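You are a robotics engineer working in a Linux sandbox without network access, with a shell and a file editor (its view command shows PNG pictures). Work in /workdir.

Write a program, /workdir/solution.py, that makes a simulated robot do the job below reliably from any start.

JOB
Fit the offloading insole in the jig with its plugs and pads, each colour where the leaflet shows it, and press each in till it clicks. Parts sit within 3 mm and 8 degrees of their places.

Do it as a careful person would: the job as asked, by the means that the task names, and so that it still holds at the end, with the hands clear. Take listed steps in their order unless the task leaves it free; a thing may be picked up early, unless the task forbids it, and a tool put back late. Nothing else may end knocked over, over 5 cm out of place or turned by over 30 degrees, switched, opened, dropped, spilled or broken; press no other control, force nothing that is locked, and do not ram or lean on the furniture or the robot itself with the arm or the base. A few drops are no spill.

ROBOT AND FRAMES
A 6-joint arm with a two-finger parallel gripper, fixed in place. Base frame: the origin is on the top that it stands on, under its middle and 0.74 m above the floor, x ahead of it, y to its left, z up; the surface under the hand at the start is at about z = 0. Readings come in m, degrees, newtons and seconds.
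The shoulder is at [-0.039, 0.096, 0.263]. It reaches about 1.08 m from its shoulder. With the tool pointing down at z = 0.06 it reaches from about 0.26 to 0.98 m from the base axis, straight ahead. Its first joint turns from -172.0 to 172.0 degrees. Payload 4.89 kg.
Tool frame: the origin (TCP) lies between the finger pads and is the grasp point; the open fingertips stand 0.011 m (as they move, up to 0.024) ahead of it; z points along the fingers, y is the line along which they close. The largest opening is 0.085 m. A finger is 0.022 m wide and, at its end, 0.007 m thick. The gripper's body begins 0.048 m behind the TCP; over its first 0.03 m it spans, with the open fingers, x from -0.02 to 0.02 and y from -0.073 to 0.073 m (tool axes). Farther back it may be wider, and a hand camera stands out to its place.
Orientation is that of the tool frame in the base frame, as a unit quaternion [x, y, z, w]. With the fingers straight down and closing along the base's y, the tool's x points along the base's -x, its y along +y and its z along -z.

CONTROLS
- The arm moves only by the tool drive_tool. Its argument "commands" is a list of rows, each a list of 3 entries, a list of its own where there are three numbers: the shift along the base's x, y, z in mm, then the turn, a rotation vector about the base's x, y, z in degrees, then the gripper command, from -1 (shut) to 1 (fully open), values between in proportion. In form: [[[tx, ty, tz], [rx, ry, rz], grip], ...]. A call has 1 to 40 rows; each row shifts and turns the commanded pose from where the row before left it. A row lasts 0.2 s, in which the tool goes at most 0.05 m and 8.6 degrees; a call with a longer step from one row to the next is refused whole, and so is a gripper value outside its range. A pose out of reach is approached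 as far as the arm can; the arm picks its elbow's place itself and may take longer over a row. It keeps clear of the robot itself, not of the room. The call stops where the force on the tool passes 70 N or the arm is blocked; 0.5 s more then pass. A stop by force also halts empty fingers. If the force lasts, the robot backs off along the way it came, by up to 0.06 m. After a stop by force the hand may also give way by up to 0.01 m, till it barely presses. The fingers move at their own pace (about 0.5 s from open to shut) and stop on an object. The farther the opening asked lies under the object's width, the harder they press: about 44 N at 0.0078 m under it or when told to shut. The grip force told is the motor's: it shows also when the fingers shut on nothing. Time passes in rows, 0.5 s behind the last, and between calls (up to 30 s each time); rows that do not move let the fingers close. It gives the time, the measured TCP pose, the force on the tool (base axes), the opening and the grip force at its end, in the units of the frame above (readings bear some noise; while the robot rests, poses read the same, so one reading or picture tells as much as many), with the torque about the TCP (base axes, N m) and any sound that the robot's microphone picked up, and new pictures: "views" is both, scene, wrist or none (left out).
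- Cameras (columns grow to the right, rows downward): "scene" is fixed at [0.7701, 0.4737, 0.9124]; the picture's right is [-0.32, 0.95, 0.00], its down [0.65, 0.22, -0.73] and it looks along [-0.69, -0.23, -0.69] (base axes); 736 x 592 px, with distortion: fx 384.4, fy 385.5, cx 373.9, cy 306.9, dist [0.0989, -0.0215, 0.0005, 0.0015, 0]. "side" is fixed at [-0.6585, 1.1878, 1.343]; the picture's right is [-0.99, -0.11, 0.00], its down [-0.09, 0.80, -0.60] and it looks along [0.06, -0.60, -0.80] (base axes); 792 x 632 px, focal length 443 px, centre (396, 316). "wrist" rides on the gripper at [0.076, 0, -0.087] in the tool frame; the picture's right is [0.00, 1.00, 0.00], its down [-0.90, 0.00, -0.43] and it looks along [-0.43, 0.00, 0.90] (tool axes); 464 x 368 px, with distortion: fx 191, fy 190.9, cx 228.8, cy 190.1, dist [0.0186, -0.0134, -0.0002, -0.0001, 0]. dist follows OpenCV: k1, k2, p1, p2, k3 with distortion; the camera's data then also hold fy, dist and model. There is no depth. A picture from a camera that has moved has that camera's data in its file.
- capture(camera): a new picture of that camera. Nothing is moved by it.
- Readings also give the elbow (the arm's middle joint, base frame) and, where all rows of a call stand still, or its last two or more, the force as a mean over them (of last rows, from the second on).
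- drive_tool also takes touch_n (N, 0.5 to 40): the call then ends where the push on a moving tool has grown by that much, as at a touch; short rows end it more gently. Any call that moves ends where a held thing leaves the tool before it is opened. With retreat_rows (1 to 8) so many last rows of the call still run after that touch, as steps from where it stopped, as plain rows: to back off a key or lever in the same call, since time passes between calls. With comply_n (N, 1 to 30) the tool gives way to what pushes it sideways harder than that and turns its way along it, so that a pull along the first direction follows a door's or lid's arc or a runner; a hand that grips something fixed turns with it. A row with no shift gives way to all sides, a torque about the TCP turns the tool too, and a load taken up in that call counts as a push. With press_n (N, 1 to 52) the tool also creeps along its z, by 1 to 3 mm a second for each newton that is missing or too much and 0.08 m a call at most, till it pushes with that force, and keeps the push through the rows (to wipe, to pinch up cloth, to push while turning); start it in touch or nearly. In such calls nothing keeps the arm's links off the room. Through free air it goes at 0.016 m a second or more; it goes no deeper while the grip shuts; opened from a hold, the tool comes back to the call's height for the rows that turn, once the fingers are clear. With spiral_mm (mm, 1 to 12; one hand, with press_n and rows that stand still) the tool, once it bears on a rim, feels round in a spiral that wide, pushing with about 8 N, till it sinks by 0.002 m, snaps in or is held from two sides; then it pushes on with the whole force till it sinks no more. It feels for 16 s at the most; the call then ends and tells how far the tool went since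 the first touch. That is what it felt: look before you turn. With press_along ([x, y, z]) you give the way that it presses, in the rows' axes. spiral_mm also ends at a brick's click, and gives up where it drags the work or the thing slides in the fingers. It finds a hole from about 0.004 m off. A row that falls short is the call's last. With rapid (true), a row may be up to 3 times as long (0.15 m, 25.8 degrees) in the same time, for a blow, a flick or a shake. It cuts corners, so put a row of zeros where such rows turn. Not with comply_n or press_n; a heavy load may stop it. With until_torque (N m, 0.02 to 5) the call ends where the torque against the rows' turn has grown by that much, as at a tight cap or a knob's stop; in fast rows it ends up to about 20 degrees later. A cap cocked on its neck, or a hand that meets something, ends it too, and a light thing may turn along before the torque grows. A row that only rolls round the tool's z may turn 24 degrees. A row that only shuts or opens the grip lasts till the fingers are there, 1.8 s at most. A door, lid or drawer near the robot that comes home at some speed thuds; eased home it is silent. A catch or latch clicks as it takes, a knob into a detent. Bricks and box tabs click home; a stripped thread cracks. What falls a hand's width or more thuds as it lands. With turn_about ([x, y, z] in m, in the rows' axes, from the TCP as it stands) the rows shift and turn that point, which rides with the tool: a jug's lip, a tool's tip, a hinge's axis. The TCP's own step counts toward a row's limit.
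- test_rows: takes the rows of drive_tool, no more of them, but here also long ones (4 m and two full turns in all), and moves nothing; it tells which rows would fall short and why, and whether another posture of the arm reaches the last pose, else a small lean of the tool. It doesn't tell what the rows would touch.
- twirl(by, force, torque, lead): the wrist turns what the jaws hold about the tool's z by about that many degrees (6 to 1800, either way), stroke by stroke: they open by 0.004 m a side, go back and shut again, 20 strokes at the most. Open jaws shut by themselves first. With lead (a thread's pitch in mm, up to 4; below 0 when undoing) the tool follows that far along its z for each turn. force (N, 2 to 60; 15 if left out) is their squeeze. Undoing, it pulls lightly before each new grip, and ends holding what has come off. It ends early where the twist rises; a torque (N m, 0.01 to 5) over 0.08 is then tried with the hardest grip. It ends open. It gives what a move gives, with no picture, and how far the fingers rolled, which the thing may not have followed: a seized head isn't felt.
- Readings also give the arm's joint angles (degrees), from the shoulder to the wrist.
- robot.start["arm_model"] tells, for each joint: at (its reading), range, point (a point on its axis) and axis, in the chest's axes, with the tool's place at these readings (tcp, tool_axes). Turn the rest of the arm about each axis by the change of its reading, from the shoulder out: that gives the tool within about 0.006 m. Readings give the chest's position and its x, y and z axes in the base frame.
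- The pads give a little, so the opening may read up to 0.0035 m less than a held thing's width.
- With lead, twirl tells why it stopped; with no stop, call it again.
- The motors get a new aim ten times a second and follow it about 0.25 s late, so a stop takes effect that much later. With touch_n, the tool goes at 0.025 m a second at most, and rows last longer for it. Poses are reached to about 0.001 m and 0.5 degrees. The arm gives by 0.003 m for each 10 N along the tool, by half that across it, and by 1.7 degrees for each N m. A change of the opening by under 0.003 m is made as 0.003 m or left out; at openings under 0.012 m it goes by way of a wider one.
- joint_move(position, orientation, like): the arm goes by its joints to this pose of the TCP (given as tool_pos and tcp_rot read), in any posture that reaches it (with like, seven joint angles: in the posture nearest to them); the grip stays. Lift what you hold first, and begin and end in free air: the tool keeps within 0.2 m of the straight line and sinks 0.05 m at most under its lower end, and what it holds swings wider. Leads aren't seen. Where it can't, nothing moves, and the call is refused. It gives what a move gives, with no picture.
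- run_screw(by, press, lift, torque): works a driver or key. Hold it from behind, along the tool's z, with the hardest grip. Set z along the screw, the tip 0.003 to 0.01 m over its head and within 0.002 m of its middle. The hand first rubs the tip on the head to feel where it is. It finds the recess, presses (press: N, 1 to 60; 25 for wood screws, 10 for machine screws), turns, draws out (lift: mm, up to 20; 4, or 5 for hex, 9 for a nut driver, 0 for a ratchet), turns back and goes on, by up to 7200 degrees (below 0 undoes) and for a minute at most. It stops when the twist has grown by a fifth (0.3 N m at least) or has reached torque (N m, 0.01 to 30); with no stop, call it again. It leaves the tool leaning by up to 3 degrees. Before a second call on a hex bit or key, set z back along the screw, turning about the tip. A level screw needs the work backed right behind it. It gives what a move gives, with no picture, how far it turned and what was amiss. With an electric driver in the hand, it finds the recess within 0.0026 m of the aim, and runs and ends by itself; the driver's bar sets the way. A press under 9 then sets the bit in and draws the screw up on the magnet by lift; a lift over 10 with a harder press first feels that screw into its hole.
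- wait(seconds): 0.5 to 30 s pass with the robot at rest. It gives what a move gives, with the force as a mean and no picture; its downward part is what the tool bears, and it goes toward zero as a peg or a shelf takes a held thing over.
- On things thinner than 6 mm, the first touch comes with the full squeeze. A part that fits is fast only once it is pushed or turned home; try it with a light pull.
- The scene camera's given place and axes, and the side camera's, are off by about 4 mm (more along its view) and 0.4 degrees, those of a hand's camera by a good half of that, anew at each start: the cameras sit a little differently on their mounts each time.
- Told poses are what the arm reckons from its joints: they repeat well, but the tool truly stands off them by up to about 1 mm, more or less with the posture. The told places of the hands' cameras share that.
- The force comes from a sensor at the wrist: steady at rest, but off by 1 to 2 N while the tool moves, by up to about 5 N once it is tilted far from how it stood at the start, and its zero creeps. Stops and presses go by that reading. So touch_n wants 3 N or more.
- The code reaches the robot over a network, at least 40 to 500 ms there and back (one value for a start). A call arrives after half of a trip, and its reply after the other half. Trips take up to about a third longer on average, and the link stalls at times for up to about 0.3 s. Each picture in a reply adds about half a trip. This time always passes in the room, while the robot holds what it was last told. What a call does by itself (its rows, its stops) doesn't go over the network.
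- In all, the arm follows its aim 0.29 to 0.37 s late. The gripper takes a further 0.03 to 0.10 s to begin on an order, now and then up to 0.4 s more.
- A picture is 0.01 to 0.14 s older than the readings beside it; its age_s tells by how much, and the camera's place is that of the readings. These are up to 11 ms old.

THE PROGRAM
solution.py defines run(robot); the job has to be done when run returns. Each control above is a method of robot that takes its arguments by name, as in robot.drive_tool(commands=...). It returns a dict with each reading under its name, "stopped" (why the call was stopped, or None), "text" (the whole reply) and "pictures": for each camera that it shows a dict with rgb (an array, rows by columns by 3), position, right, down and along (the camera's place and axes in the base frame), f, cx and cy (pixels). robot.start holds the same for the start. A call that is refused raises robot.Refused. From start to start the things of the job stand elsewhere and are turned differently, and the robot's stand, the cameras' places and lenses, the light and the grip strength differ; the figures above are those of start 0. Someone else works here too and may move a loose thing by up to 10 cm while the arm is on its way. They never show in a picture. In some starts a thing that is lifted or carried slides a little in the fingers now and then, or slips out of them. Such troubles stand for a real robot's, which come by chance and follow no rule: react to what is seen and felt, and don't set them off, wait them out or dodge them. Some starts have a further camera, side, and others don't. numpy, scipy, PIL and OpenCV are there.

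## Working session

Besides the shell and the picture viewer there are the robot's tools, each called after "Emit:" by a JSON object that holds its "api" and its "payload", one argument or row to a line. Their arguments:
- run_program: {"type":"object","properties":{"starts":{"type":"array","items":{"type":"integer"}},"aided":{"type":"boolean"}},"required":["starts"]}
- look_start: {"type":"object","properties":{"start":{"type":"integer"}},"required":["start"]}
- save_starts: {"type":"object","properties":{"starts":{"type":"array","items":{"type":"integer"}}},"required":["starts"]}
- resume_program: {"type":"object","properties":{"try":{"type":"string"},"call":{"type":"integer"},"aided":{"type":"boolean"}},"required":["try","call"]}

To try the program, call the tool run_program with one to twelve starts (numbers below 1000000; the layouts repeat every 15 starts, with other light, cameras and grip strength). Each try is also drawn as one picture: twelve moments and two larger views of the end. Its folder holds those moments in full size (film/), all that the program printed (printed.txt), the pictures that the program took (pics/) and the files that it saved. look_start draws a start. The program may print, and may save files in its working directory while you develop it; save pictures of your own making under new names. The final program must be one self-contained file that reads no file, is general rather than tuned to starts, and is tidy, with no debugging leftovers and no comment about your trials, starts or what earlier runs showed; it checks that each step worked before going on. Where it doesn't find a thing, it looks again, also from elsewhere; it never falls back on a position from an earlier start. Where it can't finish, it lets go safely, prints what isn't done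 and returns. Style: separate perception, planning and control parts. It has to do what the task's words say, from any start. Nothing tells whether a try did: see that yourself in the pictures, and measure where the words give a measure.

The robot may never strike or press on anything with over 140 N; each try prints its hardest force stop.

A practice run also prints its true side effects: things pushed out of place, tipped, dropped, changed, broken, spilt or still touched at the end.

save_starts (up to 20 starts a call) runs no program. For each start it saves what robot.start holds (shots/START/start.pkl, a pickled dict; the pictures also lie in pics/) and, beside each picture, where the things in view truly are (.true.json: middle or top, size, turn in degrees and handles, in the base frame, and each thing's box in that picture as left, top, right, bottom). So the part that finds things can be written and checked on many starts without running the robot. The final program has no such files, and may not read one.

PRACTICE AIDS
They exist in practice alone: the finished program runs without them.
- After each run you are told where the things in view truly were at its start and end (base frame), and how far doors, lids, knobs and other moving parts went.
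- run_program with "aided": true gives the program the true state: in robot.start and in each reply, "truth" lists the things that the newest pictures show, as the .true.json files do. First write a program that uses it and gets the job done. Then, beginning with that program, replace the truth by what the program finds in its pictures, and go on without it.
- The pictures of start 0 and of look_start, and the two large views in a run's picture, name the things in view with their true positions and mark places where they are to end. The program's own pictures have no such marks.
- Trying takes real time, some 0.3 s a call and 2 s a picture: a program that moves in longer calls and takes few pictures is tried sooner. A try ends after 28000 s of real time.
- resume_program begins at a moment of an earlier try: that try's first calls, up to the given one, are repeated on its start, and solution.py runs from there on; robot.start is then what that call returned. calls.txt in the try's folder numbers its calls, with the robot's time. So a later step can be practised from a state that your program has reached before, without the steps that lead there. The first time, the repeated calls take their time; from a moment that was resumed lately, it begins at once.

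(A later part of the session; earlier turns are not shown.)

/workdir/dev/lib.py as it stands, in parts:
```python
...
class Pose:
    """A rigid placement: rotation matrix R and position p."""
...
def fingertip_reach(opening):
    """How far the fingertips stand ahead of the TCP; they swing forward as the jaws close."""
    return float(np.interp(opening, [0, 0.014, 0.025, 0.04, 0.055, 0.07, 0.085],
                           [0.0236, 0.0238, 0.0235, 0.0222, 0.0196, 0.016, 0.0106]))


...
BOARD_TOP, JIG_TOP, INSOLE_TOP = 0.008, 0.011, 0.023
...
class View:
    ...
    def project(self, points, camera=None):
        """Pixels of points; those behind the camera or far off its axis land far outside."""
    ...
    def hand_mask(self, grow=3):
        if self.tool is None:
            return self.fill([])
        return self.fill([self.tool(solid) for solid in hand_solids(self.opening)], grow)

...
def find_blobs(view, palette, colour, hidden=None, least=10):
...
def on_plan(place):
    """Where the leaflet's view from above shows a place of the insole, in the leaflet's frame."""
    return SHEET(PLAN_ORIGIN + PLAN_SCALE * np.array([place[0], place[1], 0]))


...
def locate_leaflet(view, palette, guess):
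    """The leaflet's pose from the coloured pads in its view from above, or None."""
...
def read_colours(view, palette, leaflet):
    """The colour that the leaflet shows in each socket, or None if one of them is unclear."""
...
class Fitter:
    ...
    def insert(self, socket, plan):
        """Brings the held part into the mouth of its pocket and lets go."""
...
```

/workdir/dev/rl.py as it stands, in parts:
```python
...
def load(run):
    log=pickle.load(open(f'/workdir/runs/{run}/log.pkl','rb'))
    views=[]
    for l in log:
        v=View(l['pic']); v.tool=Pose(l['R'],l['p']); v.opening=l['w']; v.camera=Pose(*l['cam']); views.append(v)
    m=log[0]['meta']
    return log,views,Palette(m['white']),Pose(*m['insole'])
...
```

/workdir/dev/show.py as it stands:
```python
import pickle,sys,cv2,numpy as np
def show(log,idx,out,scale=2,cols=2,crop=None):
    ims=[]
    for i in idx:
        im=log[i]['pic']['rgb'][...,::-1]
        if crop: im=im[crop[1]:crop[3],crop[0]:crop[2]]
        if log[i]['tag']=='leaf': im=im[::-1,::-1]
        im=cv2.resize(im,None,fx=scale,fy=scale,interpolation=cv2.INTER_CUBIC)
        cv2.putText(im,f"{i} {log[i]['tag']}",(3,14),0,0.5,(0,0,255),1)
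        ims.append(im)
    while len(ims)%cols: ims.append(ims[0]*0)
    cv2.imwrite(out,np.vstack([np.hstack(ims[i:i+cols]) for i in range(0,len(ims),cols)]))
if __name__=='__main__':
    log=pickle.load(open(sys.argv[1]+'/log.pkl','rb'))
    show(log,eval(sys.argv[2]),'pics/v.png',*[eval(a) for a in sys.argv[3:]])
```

Emit:
{"api": "run_program", "payload": {
  "starts": [13,14,1,5]
}}

```text
start 13: the program ran to its end; ended at 1261 s after 661 calls; force stops 0; side effects: none; picture: runs/015_start13/film.png
truly, at the start (base frame, m): heel plug middle [0.64, 0.139, 0.013], turned -166.0 degrees; arch pad middle [0.847, 0.29, 0.01], turned 122.0 degrees; side wedge middle [0.146, -0.326, 0.012], turned -21.0 degrees; forefoot dome middle [0.328, -0.233, 0.015], turned -11.0 degrees; toe bar middle [0.642, 0.316, 0.014], turned -54.0 degrees; soft plug middle [0.21, -0.173, 0.013], turned -87.0 degrees; medium plug middle [0.776, 0.18, 0.005], turned -166.0 degrees; firm plug middle [0.196, -0.36, 0.013], turned 29.0 degrees; firm plug middle [0.539, 0.27, 0.013], turned -120.0 degrees; soft plug middle [0.686, 0.334, 0.013], turned 138.0 degrees; insole leaflet middle [0.622, -0.129, 0.133], turned -138.0 degrees
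truly, at the end (base frame, m): heel plug middle [0.467, 0.153, 0.019], turned -160.0 degrees; arch pad middle [0.423, 0.09, 0.023], turned -135.0 degrees; side wedge middle [0.4, 0.118, 0.021], turned -135.0 degrees; forefoot dome middle [0.373, 0.06, 0.022], turned -135.0 degrees; toe bar middle [0.318, 0.019, 0.021], turned -136.0 degrees; medium plug middle [0.33, 0.067, 0.019], turned -15.0 degrees; firm plug middle [0.336, 0.048, 0.019], turned 45.0 degrees; firm plug middle [0.344, 0.032, 0.019], turned -75.0 degrees; medium plug middle [0.356, 0.018, 0.019], turned -135.0 degrees; soft plug middle [0.371, 0.007, 0.019], turned 165.0 degrees; offloading insole middle [0.39, 0.077, 0.017], turned -135.0 degrees; insole jig middle [0.392, 0.074, 0.01], turned -135.0 degrees; insole leaflet middle [0.622, -0.129, 0.133], turned -138.0 degrees; insole right board middle [0.192, -0.175, 0.004], turned -134.0 degrees; insole left board middle [0.645, 0.277, 0.004], turned -135.0 degrees
tilt 0
[1073.0 #133]   grip asked 8.0 reads 14.4 force 27
[1080.5 #133]   feel in put_down short 1.0 [-0.6, 0.3, 1.5]
[1083.3 #133] flip to True
[1109.6 #137] fit orange [572.16 248.03  13.67] yaw -54.8 tilt 0.0 misfit 0.79 low 8.2
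[1117.4 #137]   grip asked 8.0 reads 14.4 force 25
[1118.9 #138]   held [ 0.14  1.02 -0.05  0.01  0.05  2.48]
[1123.5 #139]   insole [-0.11 -0.08  0.62 -0.04  0.   -0.15] share 0.94
[1123.5 #139]   held [ 0.38 -0.14 -0.04  0.03 -0.09  1.29]
[1127.5 #139]   entry 4 [-0.    0.17 -2.71  0.  ] [-0.7, -0.1, 0.9] [0.02, -0.12, 0.02]
[1134.7 #139]   feel in bed_in short 3.6 [-0.7, 0.0, 1.9]
[1139.4 #139]    ['heard: snap'] [0.3, -0.7, 32.1] z 50.2
toe bar: the orange part clicked in
[1147.8 #142]   explore 3 [  0.3   -0.27   0.07 225.01 -21.22  21.21] [  0.26  -0.28   0.06 164.98   7.77  28.98]
[1151.8 #143] fit teal [ 325.95 -232.78   13.21] yaw -14.1 tilt 26.5 misfit 0.45 low 0.3
[1151.8 #143]   move [ 332.8  -236.37   32.9 ] lean 17 dip 16 head 152 -> [ 291.07 -174.78   34.18] lean 10 dip -10 head 152 w 27.3 open 37.3 flipped True hold [-2.1   2.25 20.93] result tilt 0
[1160.4 #143]   grip asked 20.3 reads 27.2 force 26
[1167.8 #143]   feel in put_down short 1.2 [-0.7, -0.5, 1.3]
[1173.9 #145]   explore 3 [  0.27  -0.1    0.06 152.19  14.    26.53] [  0.22  -0.21   0.06 152.03  14.07  26.5 ]
[1181.2 #147] fit teal [ 290.81 -177.52   13.8 ] yaw -15.2 tilt 0.0 misfit 0.48 low 8.3
[1192.2 #147]   grip asked 20.0 reads 27.2 force 25
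[1193.7 #148]   held [-0.28  0.53  0.36  0.01  0.48 -0.06]
[1199.3 #149]   insole [-0.2  -0.35  0.66 -0.07  0.03 -0.32] share 0.97
[1199.3 #149]   held [ 1.46 -0.06  0.15  0.01  0.19 -3.97]
forefoot dome: the part has shifted in the fingers; trying again
[1205.6 #149]   feel in put_down short 5.6 [-0.9, 0.8, 1.5]
[1225.0 #153] fit teal [488.8  -20.8    5.57] yaw -164.0 tilt 0.0 misfit 0.28 low 0.1
[1235.2 #153]   grip asked 20.0 reads 27.2 force 25
[1236.5 #154]   held [-0.46  0.56  0.23  0.01  0.14  0.04]
[1239.6 #155]   insole [ 0.09 -0.78  0.77 -0.04  0.02 -0.3 ] share 0.99
[1239.6 #155]   held [ 0.5  -0.41 -0.11  0.01 -0.29 -0.22]
[1243.5 #155]   entry 4 [ 0.31 -0.49 -2.07  0.14] [-0.9, 0.8, 3.4] [-0.06, -0.14, 0.03]
[1247.1 #155]   entry 14 [ 0.41 -0.09 -3.17  0.05] [-0.9, 0.8, 0.3] [-0.09, -0.13, 0.03]
[1254.3 #155]   feel in bed_in short 3.5 [-0.8, 0.0, 2.0]
[1257.8 #155]    ['heard: snap'] [0.5, 0.9, 25.2] z 52.4
forefoot dome: the teal part clicked in
All parts are fitted.
[1261.0 #155] end; cpu 38

start 14: the program ran to its end; ended at 1024 s after 498 calls; force stops 0; side effects: none; picture: runs/015_start14/film.png
truly, at the start (base frame, m): heel plug middle [0.875, 0.363, 0.013], turned -30.0 degrees; arch pad middle [0.805, 0.248, 0.016], turned 164.0 degrees; side wedge middle [0.291, -0.168, 0.014], turned -89.0 degrees; forefoot dome middle [0.209, -0.2, 0.015], turned -136.0 degrees; toe bar middle [0.741, 0.493, 0.014], turned -29.0 degrees; soft plug middle [0.422, -0.15, 0.005], turned -154.0 degrees; medium plug middle [0.818, 0.464, 0.005], turned 167.0 degrees; firm plug middle [0.61, 0.341, 0.013], turned -120.0 degrees; soft plug middle [0.652, 0.427, 0.013], turned 176.0 degrees; offloading insole middle [0.46, 0.148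, 0.017], turned -135.0 degrees; insole jig middle [0.463, 0.145, 0.01], turned -135.0 degrees; insole left board middle [0.716, 0.348, 0.004], turned -135.0 degrees
truly, at the end (base frame, m): heel plug middle [0.537, 0.224, 0.019], turned -19.0 degrees; arch pad middle [0.493, 0.16, 0.023], turned -135.0 degrees; side wedge middle [0.47, 0.188, 0.021], turned -135.0 degrees; forefoot dome middle [0.444, 0.13, 0.022], turned -136.0 degrees; toe bar middle [0.389, 0.089, 0.021], turned -135.0 degrees; medium plug middle [0.4, 0.137, 0.019], turned -75.0 degrees; firm plug middle [0.407, 0.119, 0.019], turned 105.0 degrees; firm plug middle [0.415, 0.102, 0.019], turned -77.0 degrees; medium plug middle [0.426, 0.088, 0.019], turned -134.0 degrees; soft plug middle [0.441, 0.077, 0.019], turned 165.0 degrees; offloading insole middle [0.461, 0.147, 0.017], turned -135.0 degrees; insole jig middle [0.463, 0.145, 0.01], turned -135.0 degrees; insole leaflet middle [0.683, -0.07, 0.133], turned -138.0 degrees; insole right board middle [0.259, -0.106, 0.004], turned -135.0 degrees; insole left board middle [0.716, 0.348, 0.004], turned -135.0 degrees
82  0.39] [0.0, -0.3, 0.4] [0.05, -0.02, 0.0]
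[ 789.1 # 91]   feel in bed_in short 3.2 [0.0, 0.4, 1.3]
[ 794.4 # 91]    ['heard: snap'] [-0.7, -0.5, 28.2] z 50.1
side wedge: the purple part clicked in
[ 796.2 # 91] flip to False
[ 818.4 # 95] fit green [806.24 248.29  13.46] yaw 164.2 tilt 0.0 misfit 0.39 low 8.0
[ 829.9 # 95]   grip asked 16.6 reads 23.7 force 32
[ 831.6 # 96]   held [-0.19  0.    0.33 -0.03  0.57  0.1 ]
[ 836.4 # 97]   insole [-0.21  0.12  0.14  0.01 -0.05 -0.34] share 0.94
[ 836.4 # 97]   held [ 0.65  0.07 -0.    0.01 -0.09 -0.57]
[ 842.8 # 97]   entry 4 [-0.23  0.14 -1.58  0.19] [-0.3, -0.6, 3.6] [0.05, -0.09, -0.01]
[ 846.5 # 97]   entry 14 [ 0.07 -0.16 -2.88  0.3 ] [0.0, 0.0, 0.3] [0.01, -0.05, 0.0]
[ 854.3 # 97]   feel in bed_in short 3.3 [-0.1, 0.5, 1.3]
[ 860.9 # 97]    ['heard: snap'] [-9.1, -0.7, 36.6] z 54.2
arch: the green part clicked in
[ 876.1 #101] fit orange [739.72 493.09  13.63] yaw -29.2 tilt 0.0 misfit 0.71 low 8.1
[ 886.4 #101]   grip asked 8.0 reads 14.1 force 24
[ 888.2 #102]   held [-0.29  0.43  0.29 -0.    0.47  2.28]
[ 894.3 #103]   insole [ 0.57 -0.18  0.22  0.02 -0.   -0.06] share 1.00
[ 894.3 #103]   held [-0.05  0.64  0.02  0.01  0.06  1.79]
[ 900.4 #103]   entry 4 [-0.04  0.09 -3.26  0.12] [-0.6, 0.3, 0.3] [-0.04, -0.1, 0.01]
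[ 907.9 #103]   feel in bed_in short 3.3 [0.3, 0.3, 1.6]
[ 911.9 #103]    ['heard: snap'] [-4.7, 0.1, 24.2] z 50.0
toe bar: the orange part clicked in
[ 913.7 #103] flip to True
[ 939.6 #107] fit teal [ 207.89 -197.37   13.56] yaw -135.8 tilt 0.0 misfit 0.23 low 8.1
[ 950.6 #107]   grip asked 20.3 reads 27.2 force 32
[ 952.2 #108]   held [-2.03  0.09  0.36  0.03  0.43 -0.71]
forefoot dome: the part has shifted in the fingers; trying again
[ 959.9 #108]   feel in put_down short 3.5 [0.3, 0.4, 0.7]
[ 981.5 #112] fit teal [326.53 -70.39  13.57] yaw -136.2 tilt 0.0 misfit 0.25 low 8.1
[ 991.7 #112]   grip asked 20.0 reads 26.9 force 32
[ 993.4 #113]   held [ 0.18 -0.06  0.18  0.01  0.1  -0.08]
[ 998.8 #114]   insole [ 0.29 -0.45  0.46 -0.01  0.   -0.19] share 1.00
[ 998.8 #114]   held [ 0.41 -0.29 -0.11 -0.   -0.29 -1.26]
[1003.3 #114]   entry 4 [-0.35  0.2  -1.32 -0.09] [1.0, 1.0, 4.6] [-0.1, 0.08, 0.02]
[1007.1 #114]   entry 14 [-0.25  0.2  -2.62 -0.19] [0.3, 0.5, 0.3] [-0.09, -0.05, 0.0]
[1015.3 #114]   feel in bed_in short 3.4 [0.2, 0.5, 1.2]
[1020.6 #114]    ['heard: snap'] [0.4, 0.4, 30.9] z 52.5
forefoot dome: the teal part clicked in
All parts are fitted.
[1024.1 #114] end; cpu 25

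start 1: the program ran to its end; ended at 37 s after 18 calls; force stops 0; side effects: none; picture: runs/015_start1/film.png
truly, at the start (base frame, m): heel plug middle [0.328, 0.611, 0.013], turned -18.0 degrees; arch pad middle [0.399, 0.572, 0.015], turned -21.0 degrees; side wedge middle [0.307, -0.144, 0.014], turned 4.0 degrees; forefoot dome middle [0.36, 0.048, 0.014], turned -102.0 degrees; toe bar middle [0.221, 0.613, 0.014], turned 42.0 degrees; soft plug middle [0.384, -0.013, 0.013], turned 131.0 degrees; medium plug middle [0.319, 0.689, 0.013], turned 120.0 degrees; firm plug middle [0.348, -0.236, 0.007], turned -160.0 degrees; firm plug middle [0.183, 0.489, 0.013], turned -78.0 degrees; medium plug middle [0.185, -0.052, 0.013], turned -110.0 degrees; soft plug middle [0.127, 0.637, 0.013], turned -112.0 degrees; insole leaflet middle [0.528, 0.228, 0.133], turned -86.0 degrees; blue shorts middle [0.549, 0.633, 0.032], its own corners (two of the hem, then the upper outer ends) [[0.508, 0.674, 0.001], [0.536, 0.547, 0.002], [0.585, 0.582, 0.002], [0.595, 0.718, 0.001]], the middle of its top edge [0.656, 0.629, 0.004], 23% lying open
truly, at the end (base frame, m): heel plug middle [0.328, 0.611, 0.013], turned -18.0 degrees; arch pad middle [0.399, 0.572, 0.015], turned -21.0 degrees; side wedge middle [0.307, -0.144, 0.014], turned 4.0 degrees; forefoot dome middle [0.36, 0.048, 0.014], turned -102.0 degrees; toe bar middle [0.221, 0.613, 0.014], turned 42.0 degrees; soft plug middle [0.384, -0.013, 0.013], turned 131.0 degrees; medium plug middle [0.319, 0.689, 0.013], turned 120.0 degrees; firm plug middle [0.348, -0.236, 0.007], turned -160.0 degrees; firm plug middle [0.183, 0.489, 0.013], turned -78.0 degrees; medium plug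 middle [0.185, -0.052, 0.013], turned -110.0 degrees; soft plug middle [0.127, 0.637, 0.013], turned -112.0 degrees; insole leaflet middle [0.528, 0.228, 0.133], turned -86.0 degrees; offloading insole middle [0.221, 0.23, 0.017], turned -90.0 degrees; insole jig middle [0.225, 0.23, 0.01], turned -90.0 degrees; insole right board middle [0.26, -0.092, 0.004], turned -90.0 degrees
[   0.0 #  0] search 0.59 [0.22 0.23 0.02] -90
[   4.0 #  1] search 0.8 [0.22 0.23 0.02] -90
[  26.6 #  5] calibrate [0.23 1.63 0.26 0.08 0.03 0.16] [221.04 230.42  22.7 ] -90.07
[  26.6 #  5] white [192.99 179.06 158.85]
[  32.1 #  6] leaflet None
[  34.3 #  7] leaflet None
Stopped: there is no free viewpoint
Not done: big toe, first ball, second ball, third ball, fourth ball, fifth ball, heel, side wedge, arch, toe bar, forefoot dome
[  36.8 #  7] end; cpu 4

start 5: the program ran to its end; ended at 804 s after 442 calls; force stops 0; side effects: none; picture: runs/015_start5/film.png
truly, at the start (base frame, m): heel plug middle [0.446, 0.728, 0.013], turned 145.0 degrees; arch pad middle [0.388, 0.65, 0.016], turned -12.0 degrees; side wedge middle [-0.002, 0.303, 0.014], turned 88.0 degrees; forefoot dome middle [-0.167, 0.183, 0.015], turned 49.0 degrees; toe bar middle [0.303, 0.89, 0.014], turned -31.0 degrees; medium plug middle [0.471, 0.871, 0.007], turned 143.0 degrees; firm plug middle [0.256, 0.765, 0.013], turned -120.0 degrees; soft plug middle [0.352, 0.822, 0.013], turned 38.0 degrees; insole leaflet middle [0.333, 0.364, 0.133], turned -140.0 degrees
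truly, at the end (base frame, m): heel plug middle [0.184, 0.648, 0.019], turned 135.0 degrees; arch pad middle [0.14, 0.585, 0.023], turned -135.0 degrees; side wedge middle [0.117, 0.613, 0.021], turned -135.0 degrees; forefoot dome middle [0.09, 0.556, 0.022], turned -135.0 degrees; toe bar middle [0.035, 0.515, 0.021], turned -135.0 degrees; soft plug middle [0.043, 0.472, 0.019], turned 164.0 degrees; medium plug middle [0.047, 0.562, 0.019], turned 165.0 degrees; firm plug middle [0.053, 0.544, 0.019], turned 103.0 degrees; firm plug middle [0.061, 0.527, 0.019], turned -134.0 degrees; medium plug middle [0.073, 0.513, 0.019], turned -137.0 degrees; soft plug middle [0.087, 0.503, 0.019], turned 44.0 degrees; offloading insole middle [0.107, 0.572, 0.017], turned -135.0 degrees; insole jig middle [0.11, 0.569, 0.01], turned -135.0 degrees; insole leaflet middle [0.333, 0.364, 0.133], turned -140.0 degrees; insole right board middle [-0.131, 0.307, 0.004], turned -136.0 degrees; insole left board middle [0.362, 0.772, 0.004], turned -135.0 degrees
0.2, 0.5] [0.03, -0.02, 0.01]
[ 596.9 # 79]   feel in bed_in short 3.3 [-0.2, -0.6, 1.6]
[ 600.4 # 79]    ['heard: snap'] [-0.9, -6.3, 19.1] z 50.3
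side wedge: the purple part clicked in
[ 620.3 # 83] fit green [387.27 649.78  13.71] yaw -11.8 tilt 0.0 misfit 0.31 low 8.2
[ 635.7 # 83]   grip asked 16.6 reads 23.7 force 33
[ 637.2 # 84]   held [-0.35  0.2   0.37 -0.03  0.55  0.33]
[ 643.0 # 85]   insole [-0.66  0.08  0.18  0.05 -0.05  0.02] share 0.93
[ 643.0 # 85]   held [-0.78  0.15  0.02  0.01 -0.14 -0.6 ]
[ 647.2 # 85]   entry 4 [ 0.07  0.64 -0.52  0.39] [-1.0, -2.1, 5.2] [0.1, -0.11, -0.02]
[ 650.8 # 85]   entry 14 [ 0.37 -0.16 -2.92  0.03] [0.2, -2.3, 0.3] [0.01, -0.07, -0.06]
[ 658.3 # 85]   feel in bed_in short 3.3 [-0.2, -0.7, 1.0]
[ 664.1 # 85]    ['heard: snap'] [-4.7, -9.1, 34.0] z 54.4
arch: the green part clicked in
[ 678.0 # 89] fit orange [302.2  889.85  13.49] yaw -30.2 tilt 0.0 misfit 1.25 low 8.0
[ 678.0 # 89]   no direct plan
[ 678.0 # 89]   move [305.68 892.39  34.94] lean 10 dip 10 head 26 -> [258.29 780.34  35.04] lean 10 dip 10 head 26 w 15.0 open 25.0 flipped False hold [ 7.91 -0.73 20.38] result tilt 0
[ 686.1 # 89]   grip asked 8.0 reads 14.5 force 28
[ 705.6 # 93] fit orange [254.46 778.88  13.59] yaw -33.9 tilt 0.0 misfit 0.92 low 8.1
[ 714.6 # 93]   grip asked 8.0 reads 14.5 force 28
[ 716.2 # 94]   held [-0.12  0.71  0.06 -0.05  0.25  1.6 ]
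[ 721.4 # 95]   insole [ 0.09  0.54  0.25  0.02 -0.02 -0.01] share 1.00
[ 721.4 # 95]   held [ 0.24 -0.62 -0.05 -0.01 -0.12 -2.03]
[ 724.6 # 95]   entry 4 [-0.32  0.22 -1.59 -0.06] [-0.5, -2.2, 5.7] [0.1, -0.05, 0.08]
[ 728.2 # 95]   entry 14 [-0.32  0.32 -3.29 -0.06] [-0.5, -1.5, 0.9] [0.02, -0.01, 0.02]
[ 735.4 # 95]   feel in bed_in short 3.3 [0.0, -0.7, 1.9]
[ 741.2 # 95]    ['heard: snap'] [0.3, -9.5, 35.6] z 49.8
toe bar: the orange part clicked in
[ 743.0 # 95] flip to True
[ 767.0 # 99] fit teal [-168.22  181.77   13.58] yaw 49.9 tilt 0.0 misfit 0.38 low 8.1
[ 776.5 # 99]   grip asked 20.0 reads 26.9 force 33
[ 777.9 #100]   held [-0.05  0.27  0.43  0.    0.64  0.46]
[ 785.4 #101]   insole [-1.05  0.96  0.04  0.01  0.01 -0.38] share 1.00
[ 785.4 #101]   held [ 0.4  -0.02 -0.15  0.02 -0.49  0.13]
[ 789.5 #101]   entry 4 [-0.09 -0.09 -3.73 -0.07] [-0.1, -0.4, 0.9] [0.04, -0.02, 0.01]
[ 796.6 #101]   feel in bed_in short 3.3 [0.0, 0.0, 1.5]
[ 801.3 #101]    ['heard: snap'] [0.9, -3.2, 26.2] z 52.5
forefoot dome: the teal part clicked in
All parts are fitted.
[ 804.4 #101] end; cpu 18
```

```bash
cd /workdir; python dev/show.py runs/015_start1 "[5,6]" 2 2; for s in 13 14 5; do echo == $s; grep -E "leaflet|trying again|STOP|entry|way up|result tilt [1-9]|explore None|refused|misfit (1\.[5-9]|[2-9])" runs/015_start$s/printed.txt | cut -c1-220; done
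```

```text
== 13
[  28.3 #  6] leaflet None
[  29.6 #  7] leaflet None
[  48.0 #  8] leaflet (array([553.24, -50.8 ,   0.  ]), np.float64(-137.1))
[  83.5 # 16]   way up 0.13 at 0.127
[  90.0 # 17]   way up 1.58 at 0.075
big toe: the part has shifted in the fingers; trying again
[ 130.5 # 23]   way up 0.32 at 0.077
[ 141.8 # 24]   way up 0.04 at 0.126
[ 144.7 # 25]   way up -0.03 at 0.094
[ 155.6 # 26]   way up 0.03 at 0.076
[ 157.6 # 27]   way up 0.20 at 0.126
[ 178.2 # 29]   entry 4 [-0.16  0.16 -3.2   0.25] [-0.6, -0.7, 0.6] [0.1, -0.09, 0.01]
[ 213.6 # 33]   way up 0.69 at 0.063
[ 218.8 # 34]   way up 0.17 at 0.095
[ 223.8 # 35]   way up 0.86 at 0.063
[ 246.3 # 37]   entry 4 [ 0.5  -0.12 -2.47  0.08] [-0.6, -0.1, -0.1] [0.02, -0.1, 0.02]
[ 280.2 # 41]   way up 0.00 at 0.126
[ 283.7 # 42]   way up 0.18 at 0.125
[ 285.1 # 43]   way up 0.38 at 0.125
[ 289.7 # 44]   way up 0.00 at 0.126
[ 294.3 # 45]   way up 0.58 at 0.125
[ 334.3 # 49]   way up 0.00 at 0.126
[ 336.0 # 50]   way up 0.73 at 0.126
[ 344.5 # 51]   way up 0.27 at 0.126
[ 360.8 # 53]   entry 4 [ 0.18 -0.14 -2.18 -0.03] [-0.8, -0.1, 3.4] [0.04, -0.19, 0.03]
[ 400.3 # 57]   way up -1.45 at 0.126
[ 400.3 # 57]   move [766.3  190.76  24.81] lean 50 dip -50 head 134 -> [554.67  35.73  27.32] lean 25 dip 25 head 74 w 14.0 open 24.0 flipped False hold [-6.   0.  22.8] result tilt 105
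[ 455.9 # 61]   way up 0.37 at 0.095
[ 467.4 # 62]   way up -2.25 at 0.095
[ 467.4 # 62]   move [557.74  56.58  27.72] lean 11 dip 11 head -105 -> [224.53 -91.95  30.89] lean 60 dip -60 head 75 w 16.2 open 26.2 flipped True hold [-6.    0.   21.74] result tilt 20
[ 515.8 # 66]   way up 0.39 at 0.124
[ 524.9 # 67]   way up 0.60 at 0.126
[ 528.3 # 68]   way up 0.23 at 0.126
fifth ball: the part has shifted in the fingers; trying again
[ 572.9 # 74]   way up 0.38 at 0.074
[ 577.5 # 75]   way up 1.10 at 0.094
[ 595.8 # 77]   entry 4 [-0.16  0.27 -3.4   0.04] [-0.6, 0.5, 0.7] [-0.07, -0.1, 0.03]
[ 625.8 # 81]   way up 1.38 at 0.062
[ 643.8 # 83]   entry 4 [-0.43  0.27 -0.82  0.03] [-0.7, -1.0, 5.3] [-0.02, -0.11, 0.02]
[ 647.4 # 83]   entry 14 [-0.23  0.47 -2.62 -0.12] [0.4, -0.7, 0.5] [0.02, -0.12, 0.02]
[ 687.1 # 87]   way up 0.53 at 0.094
[ 696.0 # 88]   way up 1.23 at 0.093
[ 716.9 # 90]   entry 4 [-0.37  0.17 -2.3   0.36] [-0.6, 0.1, 1.9] [-0.01, -0.13, 0.03]
[ 748.4 # 94]   way up 0.65 at 0.086
[ 753.1 # 95]   way up 0.80 at 0.103
[ 768.7 # 97]   entry 4 [ 0.14 -0.07 -2.66  0.03] [-0.9, 0.1, 1.0] [-0.01, -0.13, 0.03]
side wedge: the purple part is out of sight; trying again
[ 935.9 #115]   entry 4 [-0.33 -0.15 -1.12 -0.32] [-0.8, 0.7, 6.8] [-0.04, -0.12, 0.06]
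[ 939.4 #115]   entry 14 [-0.23 -0.35 -2.62 -0.21] [-0.9, 0.5, 0.8] [-0.07, -0.04, 0.04]
[ 971.2 #119] fit green [843.55 290.46   9.77] yaw -46.2 tilt 87.6 misfit 2.58 low -6.7
arch: what was seen doesn't match the green part; trying again
[ 981.7 #123]   move [852.25 292.56  25.49] lean 10 dip 8 head -148 -> [678.63 210.79  30.73] lean 60 dip -60 head -118 w 57.0 open 67.0 flipped False hold [-6.    1.17 17.12] result tilt 20
[1041.3 #129]   entry 4 [ 0.1  -0.11 -2.59  0.01] [-0.7, 0.2, 0.9] [-0.01, -0.1, 0.0]
[1127.5 #139]   entry 4 [-0.    0.17 -2.71  0.  ] [-0.7, -0.1, 0.9] [0.02, -0.12, 0.02]
forefoot dome: the part has shifted in the fingers; trying again
[1243.5 #155]   entry 4 [ 0.31 -0.49 -2.07  0.14] [-0.9, 0.8, 3.4] [-0.06, -0.14, 0.03]
[1247.1 #155]   entry 14 [ 0.41 -0.09 -3.17  0.05] [-0.9, 0.8, 0.3] [-0.09, -0.13, 0.03]
== 14
[  28.6 #  6] leaflet None
[  30.5 #  7] leaflet (array([614.67,   7.01,   0.  ]), np.float64(-137.0))
[  75.2 # 15]   way up 0.84 at 0.076
[  79.1 # 16]   way up 0.82 at 0.094
[  79.1 # 16]   move [ 418.39 -145.9    27.37] lean 30 dip 30 head -49 -> [521.12  16.22  28.32] lean 25 dip 25 head -49 w 15.6 open 25.6 flipped False hold [ 6.    0.   21.76] result tilt 5
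[ 112.4 # 20]   way up 0.46 at 0.076
[ 121.9 # 21]   way up 0.46 at 0.075
[ 127.6 # 22]   way up 0.34 at 0.125
[ 146.1 # 24]   entry 4 [-0.2   0.09 -3.12 -0.23] [0.3, 0.1, 0.5] [-0.04, 0.03, 0.01]
[ 176.2 # 28]   way up 1.34 at 0.064
[ 199.6 # 30]   entry 4 [ 0.36 -0.22 -2.76 -0.14] [0.5, 0.1, 0.7] [-0.02, 0.07, 0.0]
[ 236.5 # 34] fit yellow [233.64 -25.11  13.93] yaw -93.5 tilt 0.0 misfit 1.67 low 8.4
[ 236.5 # 34]   way up 1.88 at 0.093
[ 275.6 # 38] fit yellow [254.8   -0.58  13.65] yaw 86.3 tilt 0.0 misfit 1.71 low 8.2
[ 275.6 # 38]   way up 0.72 at 0.093
[ 280.3 # 39]   way up 0.73 at 0.076
[ 299.5 # 41]   entry 4 [ 0.14 -0.11 -2.38  0.21] [-0.1, 0.1, 0.4] [-0.03, -0.02, 0.02]
[ 341.3 # 45]   way up -1.14 at 0.125
[ 341.3 # 45]   move [812.38 457.89  27.58] lean 20 dip 20 head 46 -> [724.21 382.    30.43] lean 60 dip -60 head -104 w 14.0 open 24.0 flipped False hold [ 0.  -0.  23.8] result tilt 100
[ 383.6 # 49]   way up 0.86 at 0.064
[ 395.7 # 50]   way up 1.05 at 0.062
[ 395.7 # 50]   move [727.48 410.81  34.93] lean 8 dip 8 head -103 -> [690.96 345.26  30.79] lean 60 dip -60 head -73 w 16.2 open 26.2 flipped False hold [-6.    0.   20.74] result tilt 20
[ 439.6 # 54]   way up 0.92 at 0.063
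[ 445.6 # 55]   way up 1.32 at 0.093
[ 467.4 # 57]   entry 4 [-0.28  0.41 -3.03  0.01] [-0.1, -0.4, 0.3] [0.05, 0.01, 0.0]
[ 493.1 # 61]   way up 0.26 at 0.062
[ 500.6 # 62]   way up 0.84 at 0.064
[ 520.7 # 64]   entry 4 [-0.24 -0.06 -2.63 -0.11] [0.6, 0.5, 0.8] [-0.03, -0.05, -0.01]
[ 558.3 # 68]   way up -0.21 at 0.126
[ 563.0 # 69]   way up 0.88 at 0.125
[ 572.1 # 70]   way up 1.63 at 0.094
[ 592.1 # 72]   entry 4 [-0.03 -0.44 -1.89  0.03] [-0.6, 0.3, 6.3] [-0.04, -0.04, -0.01]
[ 595.8 # 72]   entry 14 [ 0.27 -0.24 -1.89  0.03] [0.5, 0.9, 3.5] [0.03, -0.09, 0.0]
[ 599.6 # 72]   entry 14 [ 0.27 -0.54 -1.99  0.03] [1.6, -1.0, 6.6] [0.01, -0.08, 0.0]
[ 603.3 # 72]   entry 14 [-0.23 -0.64 -1.99  0.18] [1.0, 0.6, 3.2] [0.01, -0.08, 0.02]
fourth ball: the part doesn't enter its pocket; trying again
[ 632.2 # 76]   way up 2.14 at 0.076
[ 655.9 # 78]   entry 4 [-0.39 -0.61 -2.71  0.2 ] [0.3, 0.3, 0.4] [-0.04, 0.05, 0.02]
[ 686.1 # 82]   way up 0.30 at 0.100
[ 695.7 # 83]   way up 1.02 at 0.125
[ 719.3 # 85]   entry 4 [ 0.46 -0.24 -0.74 -0.09] [-1.6, -0.2, 6.1] [-0.05, 0.01, -0.03]
[ 723.0 # 85]   entry 14 [ 0.56 -0.14 -2.54  0.01] [0.2, 0.0, 0.4] [0.0, 0.0, -0.01]
[ 780.9 # 91]   entry 4 [ 0.32  0.25 -3.82  0.39] [0.0, -0.3, 0.4] [0.05, -0.02, 0.0]
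[ 842.8 # 97]   entry 4 [-0.23  0.14 -1.58  0.19] [-0.3, -0.6, 3.6] [0.05, -0.09, -0.01]
[ 846.5 # 97]   entry 14 [ 0.07 -0.16 -2.88  0.3 ] [0.0, 0.0, 0.3] [0.01, -0.05, 0.0]
[ 900.4 #103]   entry 4 [-0.04  0.09 -3.26  0.12] [-0.6, 0.3, 0.3] [-0.04, -0.1, 0.01]
forefoot dome: the part has shifted in the fingers; trying again
[1003.3 #114]   entry 4 [-0.35  0.2  -1.32 -0.09] [1.0, 1.0, 4.6] [-0.1, 0.08, 0.02]
[1007.1 #114]   entry 14 [-0.25  0.2  -2.62 -0.19] [0.3, 0.5, 0.3] [-0.09, -0.05, 0.0]
== 5
[  27.2 #  6] leaflet (array([269.28, 441.58,   0.  ]), np.float64(-139.6))
[  56.5 # 14]   way up 0.64 at 0.095
[  64.2 # 15]   way up 0.53 at 0.063
[  86.9 # 17]   entry 4 [ 0.67 -0.15 -1.23 -0.1 ] [-0.8, -1.4, 5.5] [0.05, -0.02, 0.01]
[  90.5 # 17]   entry 14 [ 0.67 -0.65 -2.73  0.  ] [0.0, -0.1, -0.1] [0.04, -0.04, -0.01]
[ 117.2 # 21]   way up 0.65 at 0.063
[ 121.2 # 22]   way up 0.84 at 0.063
[ 140.6 # 24]   entry 4 [ 0.28 -0.01 -2.28 -0.19] [-0.3, 0.0, 0.2] [0.06, -0.01, 0.02]
[ 170.7 # 28]   way up 0.73 at 0.063
[ 174.7 # 29]   way up 0.01 at 0.062
[ 178.7 # 30]   way up 0.91 at 0.063
[ 198.2 # 32]   entry 4 [-0.63  0.17 -1.75  0.05] [0.8, -1.5, 4.8] [0.04, -0.06, -0.01]
[ 201.7 # 32]   entry 14 [ 0.17 -0.33 -1.75  0.05] [1.0, 0.3, 4.9] [0.0, -0.11, 0.02]
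[ 205.3 # 32]   entry 14 [ 0.27 -0.33 -1.75  0.05] [-0.6, -1.2, 6.1] [-0.04, -0.04, 0.0]
[ 208.8 # 32]   entry 14 [ 0.27 -0.23 -1.75  0.26] [-0.8, -1.4, 5.7] [0.02, -0.07, 0.0]
second ball: the part doesn't enter its pocket; trying again
[ 227.0 # 36]   way up 1.53 at 0.064
[ 243.7 # 38]   entry 4 [ 0.18  0.17 -2.78 -0.  ] [-0.2, -0.5, 1.7] [0.06, -0.04, 0.01]
[ 268.2 # 42]   way up 2.18 at 0.077
[ 268.2 # 42]   move [469.82 869.99  27.44] lean 21 dip 21 head 53 -> [330.86 782.78  35.99] lean 25 dip 25 head 53 w 16.2 open 26.2 flipped False hold [ 6.   -0.   19.74] result tilt 85
[ 299.1 # 46]   way up -1.00 at 0.062
[ 299.1 # 46]   move [337.19 790.85  34.89] lean 2 dip 2 head -128 -> [354.05 751.79  31.13] lean 60 dip -60 head 172 w 16.2 open 26.2 flipped False hold [-6.   -0.   19.74] result tilt 30
[ 337.8 # 50]   way up 1.68 at 0.064
[ 356.8 # 52]   entry 4 [ 0.12 -0.11 -3.05  0.07] [-0.5, -0.3, 0.4] [0.02, -0.06, 0.01]
[ 380.3 # 56]   way up 0.33 at 0.064
[ 390.8 # 57]   way up 1.29 at 0.064
[ 407.1 # 59]   entry 4 [-0.05  0.13 -2.29  0.34] [-0.1, -0.4, 1.7] [0.09, -0.06, 0.01]
[ 450.6 # 63]   way up 0.53 at 0.076
[ 453.8 # 64]   way up 0.04 at 0.126
[ 460.7 # 65]   way up 1.13 at 0.095
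[ 482.3 # 67]   entry 4 [-0.14 -0.53 -2.61  0.03] [-0.6, -0.8, 2.0] [0.03, -0.06, 0.02]
[ 518.2 # 71]   way up 1.56 at 0.084
[ 537.5 # 73]   entry 4 [ 0.    0.21 -1.78  0.24] [0.1, -0.3, 0.1] [0.08, -0.03, 0.01]
[ 541.0 # 73]   entry 14 [-0.4  -0.49 -2.88  0.24] [-0.3, -0.6, 0.1] [0.09, -0.04, 0.0]
[ 589.6 # 79]   entry 4 [-0.17 -1.03 -3.53 -0.12] [0.3, -0.2, 0.5] [0.03, -0.02, 0.01]
[ 647.2 # 85]   entry 4 [ 0.07  0.64 -0.52  0.39] [-1.0, -2.1, 5.2] [0.1, -0.11, -0.02]
[ 650.8 # 85]   entry 14 [ 0.37 -0.16 -2.92  0.03] [0.2, -2.3, 0.3] [0.01, -0.07, -0.06]
[ 724.6 # 95]   entry 4 [-0.32  0.22 -1.59 -0.06] [-0.5, -2.2, 5.7] [0.1, -0.05, 0.08]
[ 728.2 # 95]   entry 14 [-0.32  0.32 -3.29 -0.06] [-0.5, -1.5, 0.9] [0.02, -0.01, 0.02]
[ 789.5 #101]   entry 4 [-0.09 -0.09 -3.73 -0.07] [-0.1, -0.4, 0.9] [0.04, -0.02, 0.01]
```

View /workdir/pics/v.png

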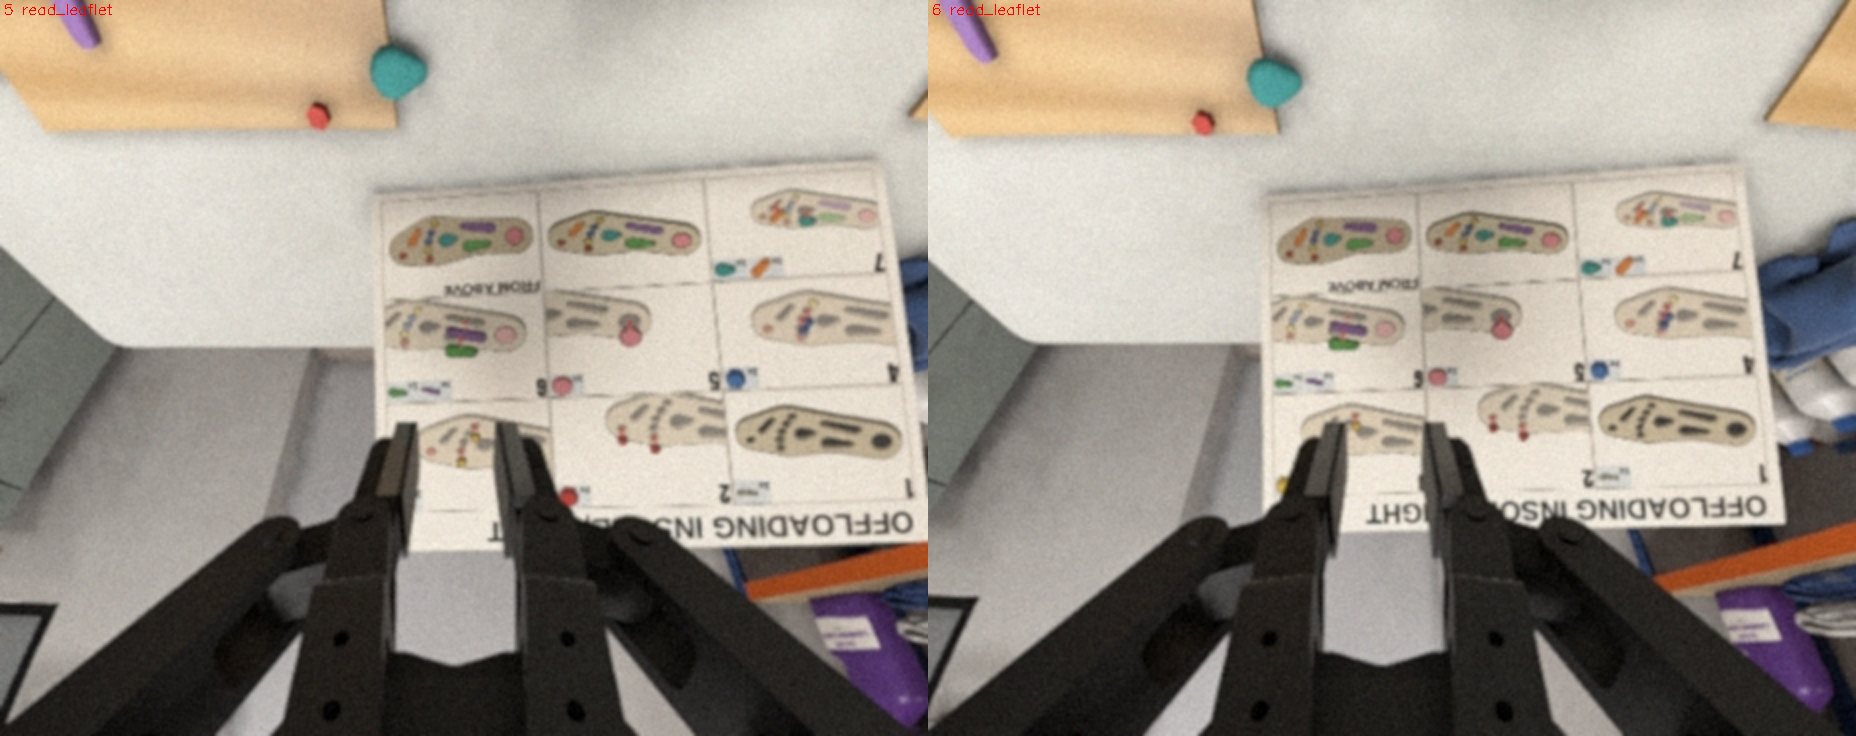

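```bash
cd /workdir && cat > dev/t9.py <<'EOF'
import sys; sys.path.insert(0,'/workdir/dev')
from rl import *
import glob,os
for run in sorted(os.path.basename(os.path.dirname(p)) for p in glob.glob('/workdir/runs/01[4-9]*/log.pkl')):
    log,views,pal,ins=load(run)
    guess=ins@Pose(p=[0.01,0.21,-INSOLE_TOP])
    for i,l in enumerate(log):
        if l['tag']=='read_leaflet':
            v=views[i]; d=np.linalg.norm(v.camera.p-guess(on_plan([0,0])))
            n={c:[int(b.area) for b in find_blobs(v,pal,c,v.hand_mask()) if np.linalg.norm(b.pixel-v.project(guess(on_plan([0,0]))))<60] for c in ('pink','purple','green','orange','teal')}
            r=locate_leaflet(v,pal,guess)
            print(run,i,'dist %.2f'%d,n,r and (r.p*1000,round(r.yaw,1)), r and read_colours(v,pal,r) and list(read_colours(v,pal,r).values())[:6])
EOF
python dev/t9.py; python - <<'EOF'
import sys; sys.path.insert(0,'/workdir/dev')
from rl import *
for run in ('015_start5','015_start14','015_start13'):
    log,views,pal,ins=load(run)
    print(run,[(i,round(1000*(l['hold'][1][2]-fingertip_reach(l['w'])),1)) for i,l in enumerate(log) if l['tag']=='aim'])
EOF
```

```text
014_start0 5 dist 0.34 {'pink': [62, 21], 'purple': [15, 12, 27], 'green': [49], 'orange': [], 'teal': [18]} None None
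014_start0 6 dist 0.36 {'pink': [55, 18], 'purple': [15, 56], 'green': [42, 66], 'orange': [], 'teal': [18]} None None
014_start0 7 dist 0.28 {'pink': [96], 'purple': [73], 'green': [80], 'orange': [25], 'teal': [40]} (array([436.61, 216.98,  -0.  ]), np.float64(-90.4)) ['red', 'red', 'yellow', 'blue', 'blue', 'yellow']
014_start4 5 dist 0.34 {'pink': [65, 19], 'purple': [12, 51], 'green': [39], 'orange': [], 'teal': [12]} None None
014_start4 6 dist 0.29 {'pink': [94], 'purple': [44], 'green': [73], 'orange': [], 'teal': [27]} None None
014_start4 7 dist 0.28 {'pink': [98], 'purple': [61], 'green': [77], 'orange': [], 'teal': [34]} (array([ 454.96, -442.14,    0.  ]), np.float64(178.8)) ['red', 'red', 'yellow', 'blue', 'blue', 'yellow']
015_start1 5 dist 0.34 {'pink': [64, 15], 'purple': [24, 17, 28], 'green': [42, 56], 'orange': [], 'teal': [15]} None None
015_start1 6 dist 0.36 {'pink': [54], 'purple': [50], 'green': [37, 49], 'orange': [], 'teal': []} None None
015_start13 5 dist 0.34 {'pink': [64], 'purple': [12, 63], 'green': [47, 70], 'orange': [], 'teal': [19]} None None
015_start13 6 dist 0.36 {'pink': [67], 'purple': [12, 15, 33], 'green': [43, 56], 'orange': [], 'teal': [12]} None None
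015_start13 7 dist 0.27 {'pink': [], 'purple': [], 'green': [219], 'orange': [59], 'teal': [107]} (array([553.24, -50.8 ,   0.  ]), np.float64(-137.1)) ['red', 'red', 'yellow', 'blue', 'blue', 'yellow']
015_start14 5 dist 0.34 {'pink': [70, 15], 'purple': [34, 69], 'green': [51, 71], 'orange': [], 'teal': [24]} None None
015_start14 6 dist 0.29 {'pink': [98, 12], 'purple': [71, 93], 'green': [84], 'orange': [16], 'teal': [43]} (array([614.67,   7.01,   0.  ]), np.float64(-137.0)) ['red', 'red', 'yellow', 'blue', 'blue', 'yellow']
015_start5 5 dist 0.33 {'pink': [70], 'purple': [41, 71], 'green': [58, 83], 'orange': [], 'teal': [26]} (array([269.28, 441.58,   0.  ]), np.float64(-139.6)) ['red', 'red', 'yellow', 'blue', 'blue', 'yellow']
015_start5 [(16, np.float64(5.0)), (23, np.float64(4.8)), (31, np.float64(3.6)), (37, np.float64(4.5)), (51, np.float64(5.4)), (58, np.float64(3.9)), (66, np.float64(4.6)), (72, np.float64(4.8)), (78, np.float64(4.7)), (84, np.float64(5.2)), (94, np.float64(4.4)), (100, np.float64(5.7))]
015_start14 [(23, np.float64(5.3)), (29, np.float64(4.9)), (40, np.float64(5.0)), (56, np.float64(4.0)), (63, np.float64(4.6)), (71, np.float64(4.2)), (77, np.float64(5.0)), (84, np.float64(4.5)), (90, np.float64(4.7)), (96, np.float64(4.2)), (102, np.float64(5.0)), (113, np.float64(5.2))]
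015_start13 [(18, np.float64(5.2)), (28, np.float64(4.9)), (36, np.float64(5.0)), (52, np.float64(4.0)), (69, np.float64(4.6)), (76, np.float64(4.5)), (82, np.float64(5.1)), (89, np.float64(4.1)), (96, np.float64(4.5)), (114, np.float64(4.3)), (128, np.float64(4.8)), (138, np.float64(4.1)), (148, np.float64(4.9)), (154, np.float64(5.6))]
```

```bash
cd /workdir && ls dev shots/0 && python - <<'EOF'
import json
d=json.load(open('/workdir/shots/0/pics/000_scene.true.json')) if __import__('os').path.exists('/workdir/shots/0/pics/000_scene.true.json') else None
print(str(d)[:600])
EOF
cat dev/t8.py 2>/dev/null | head -40
```

```text
dev:
base.py
build.sh
cam.py
colstat.py
crops.py
debug.py
e1.py
e2.py
e3.py
edge.npy
fing.py
fit_edge.py
fit_hex.py
fit_insole.py
fit_parts.py
held.py
holes.npy
kin.py
kin2.py
labtest.py
lib.py
lib0.py
lib1.py
prof.py
rl.py
setedge.py
show.py
t1.py
t2.py
t3.py
t4.py
t5.py
t9.py
t_hand.py
t_kin.py
t_leaf.py
t_parts.py
t_post.py
t_search.py
vary.py
zoom.py

shots/0:
pics
start.pkl
{'time_s': 0.0, 'things': [{'name': 'heel plug', 'centre': [0.375, 0.432, 0.013], 'size': [0.036, 0.036, 0.01], 'yaw': -105.0, 'tilt': 29, 'foot_top_z': [-0.002, 0.027], 'box': [405, 470, 422, 488]}, {'name': 'arch pad', 'centre': [0.398, 0.647, 0.016], 'size': [0.057, 0.024, 0.017], 'yaw': -133.0, 'tilt': 0, 'foot_top_z': [0.008, 0.025], 'box': [500, 512, 525, 542]}, {'name': 'side wedge', 'centre': [0.304, -0.144, 0.014], 'size': [0.072, 0.023, 0.013], 'yaw': 37.0, 'tilt': 0, 'foot_top_z': [0.008, 0.021], 'box': [213, 374, 222, 398]}, {'name': 'forefoot dome', 'centre': [0.383, -0.205, 0.015
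```

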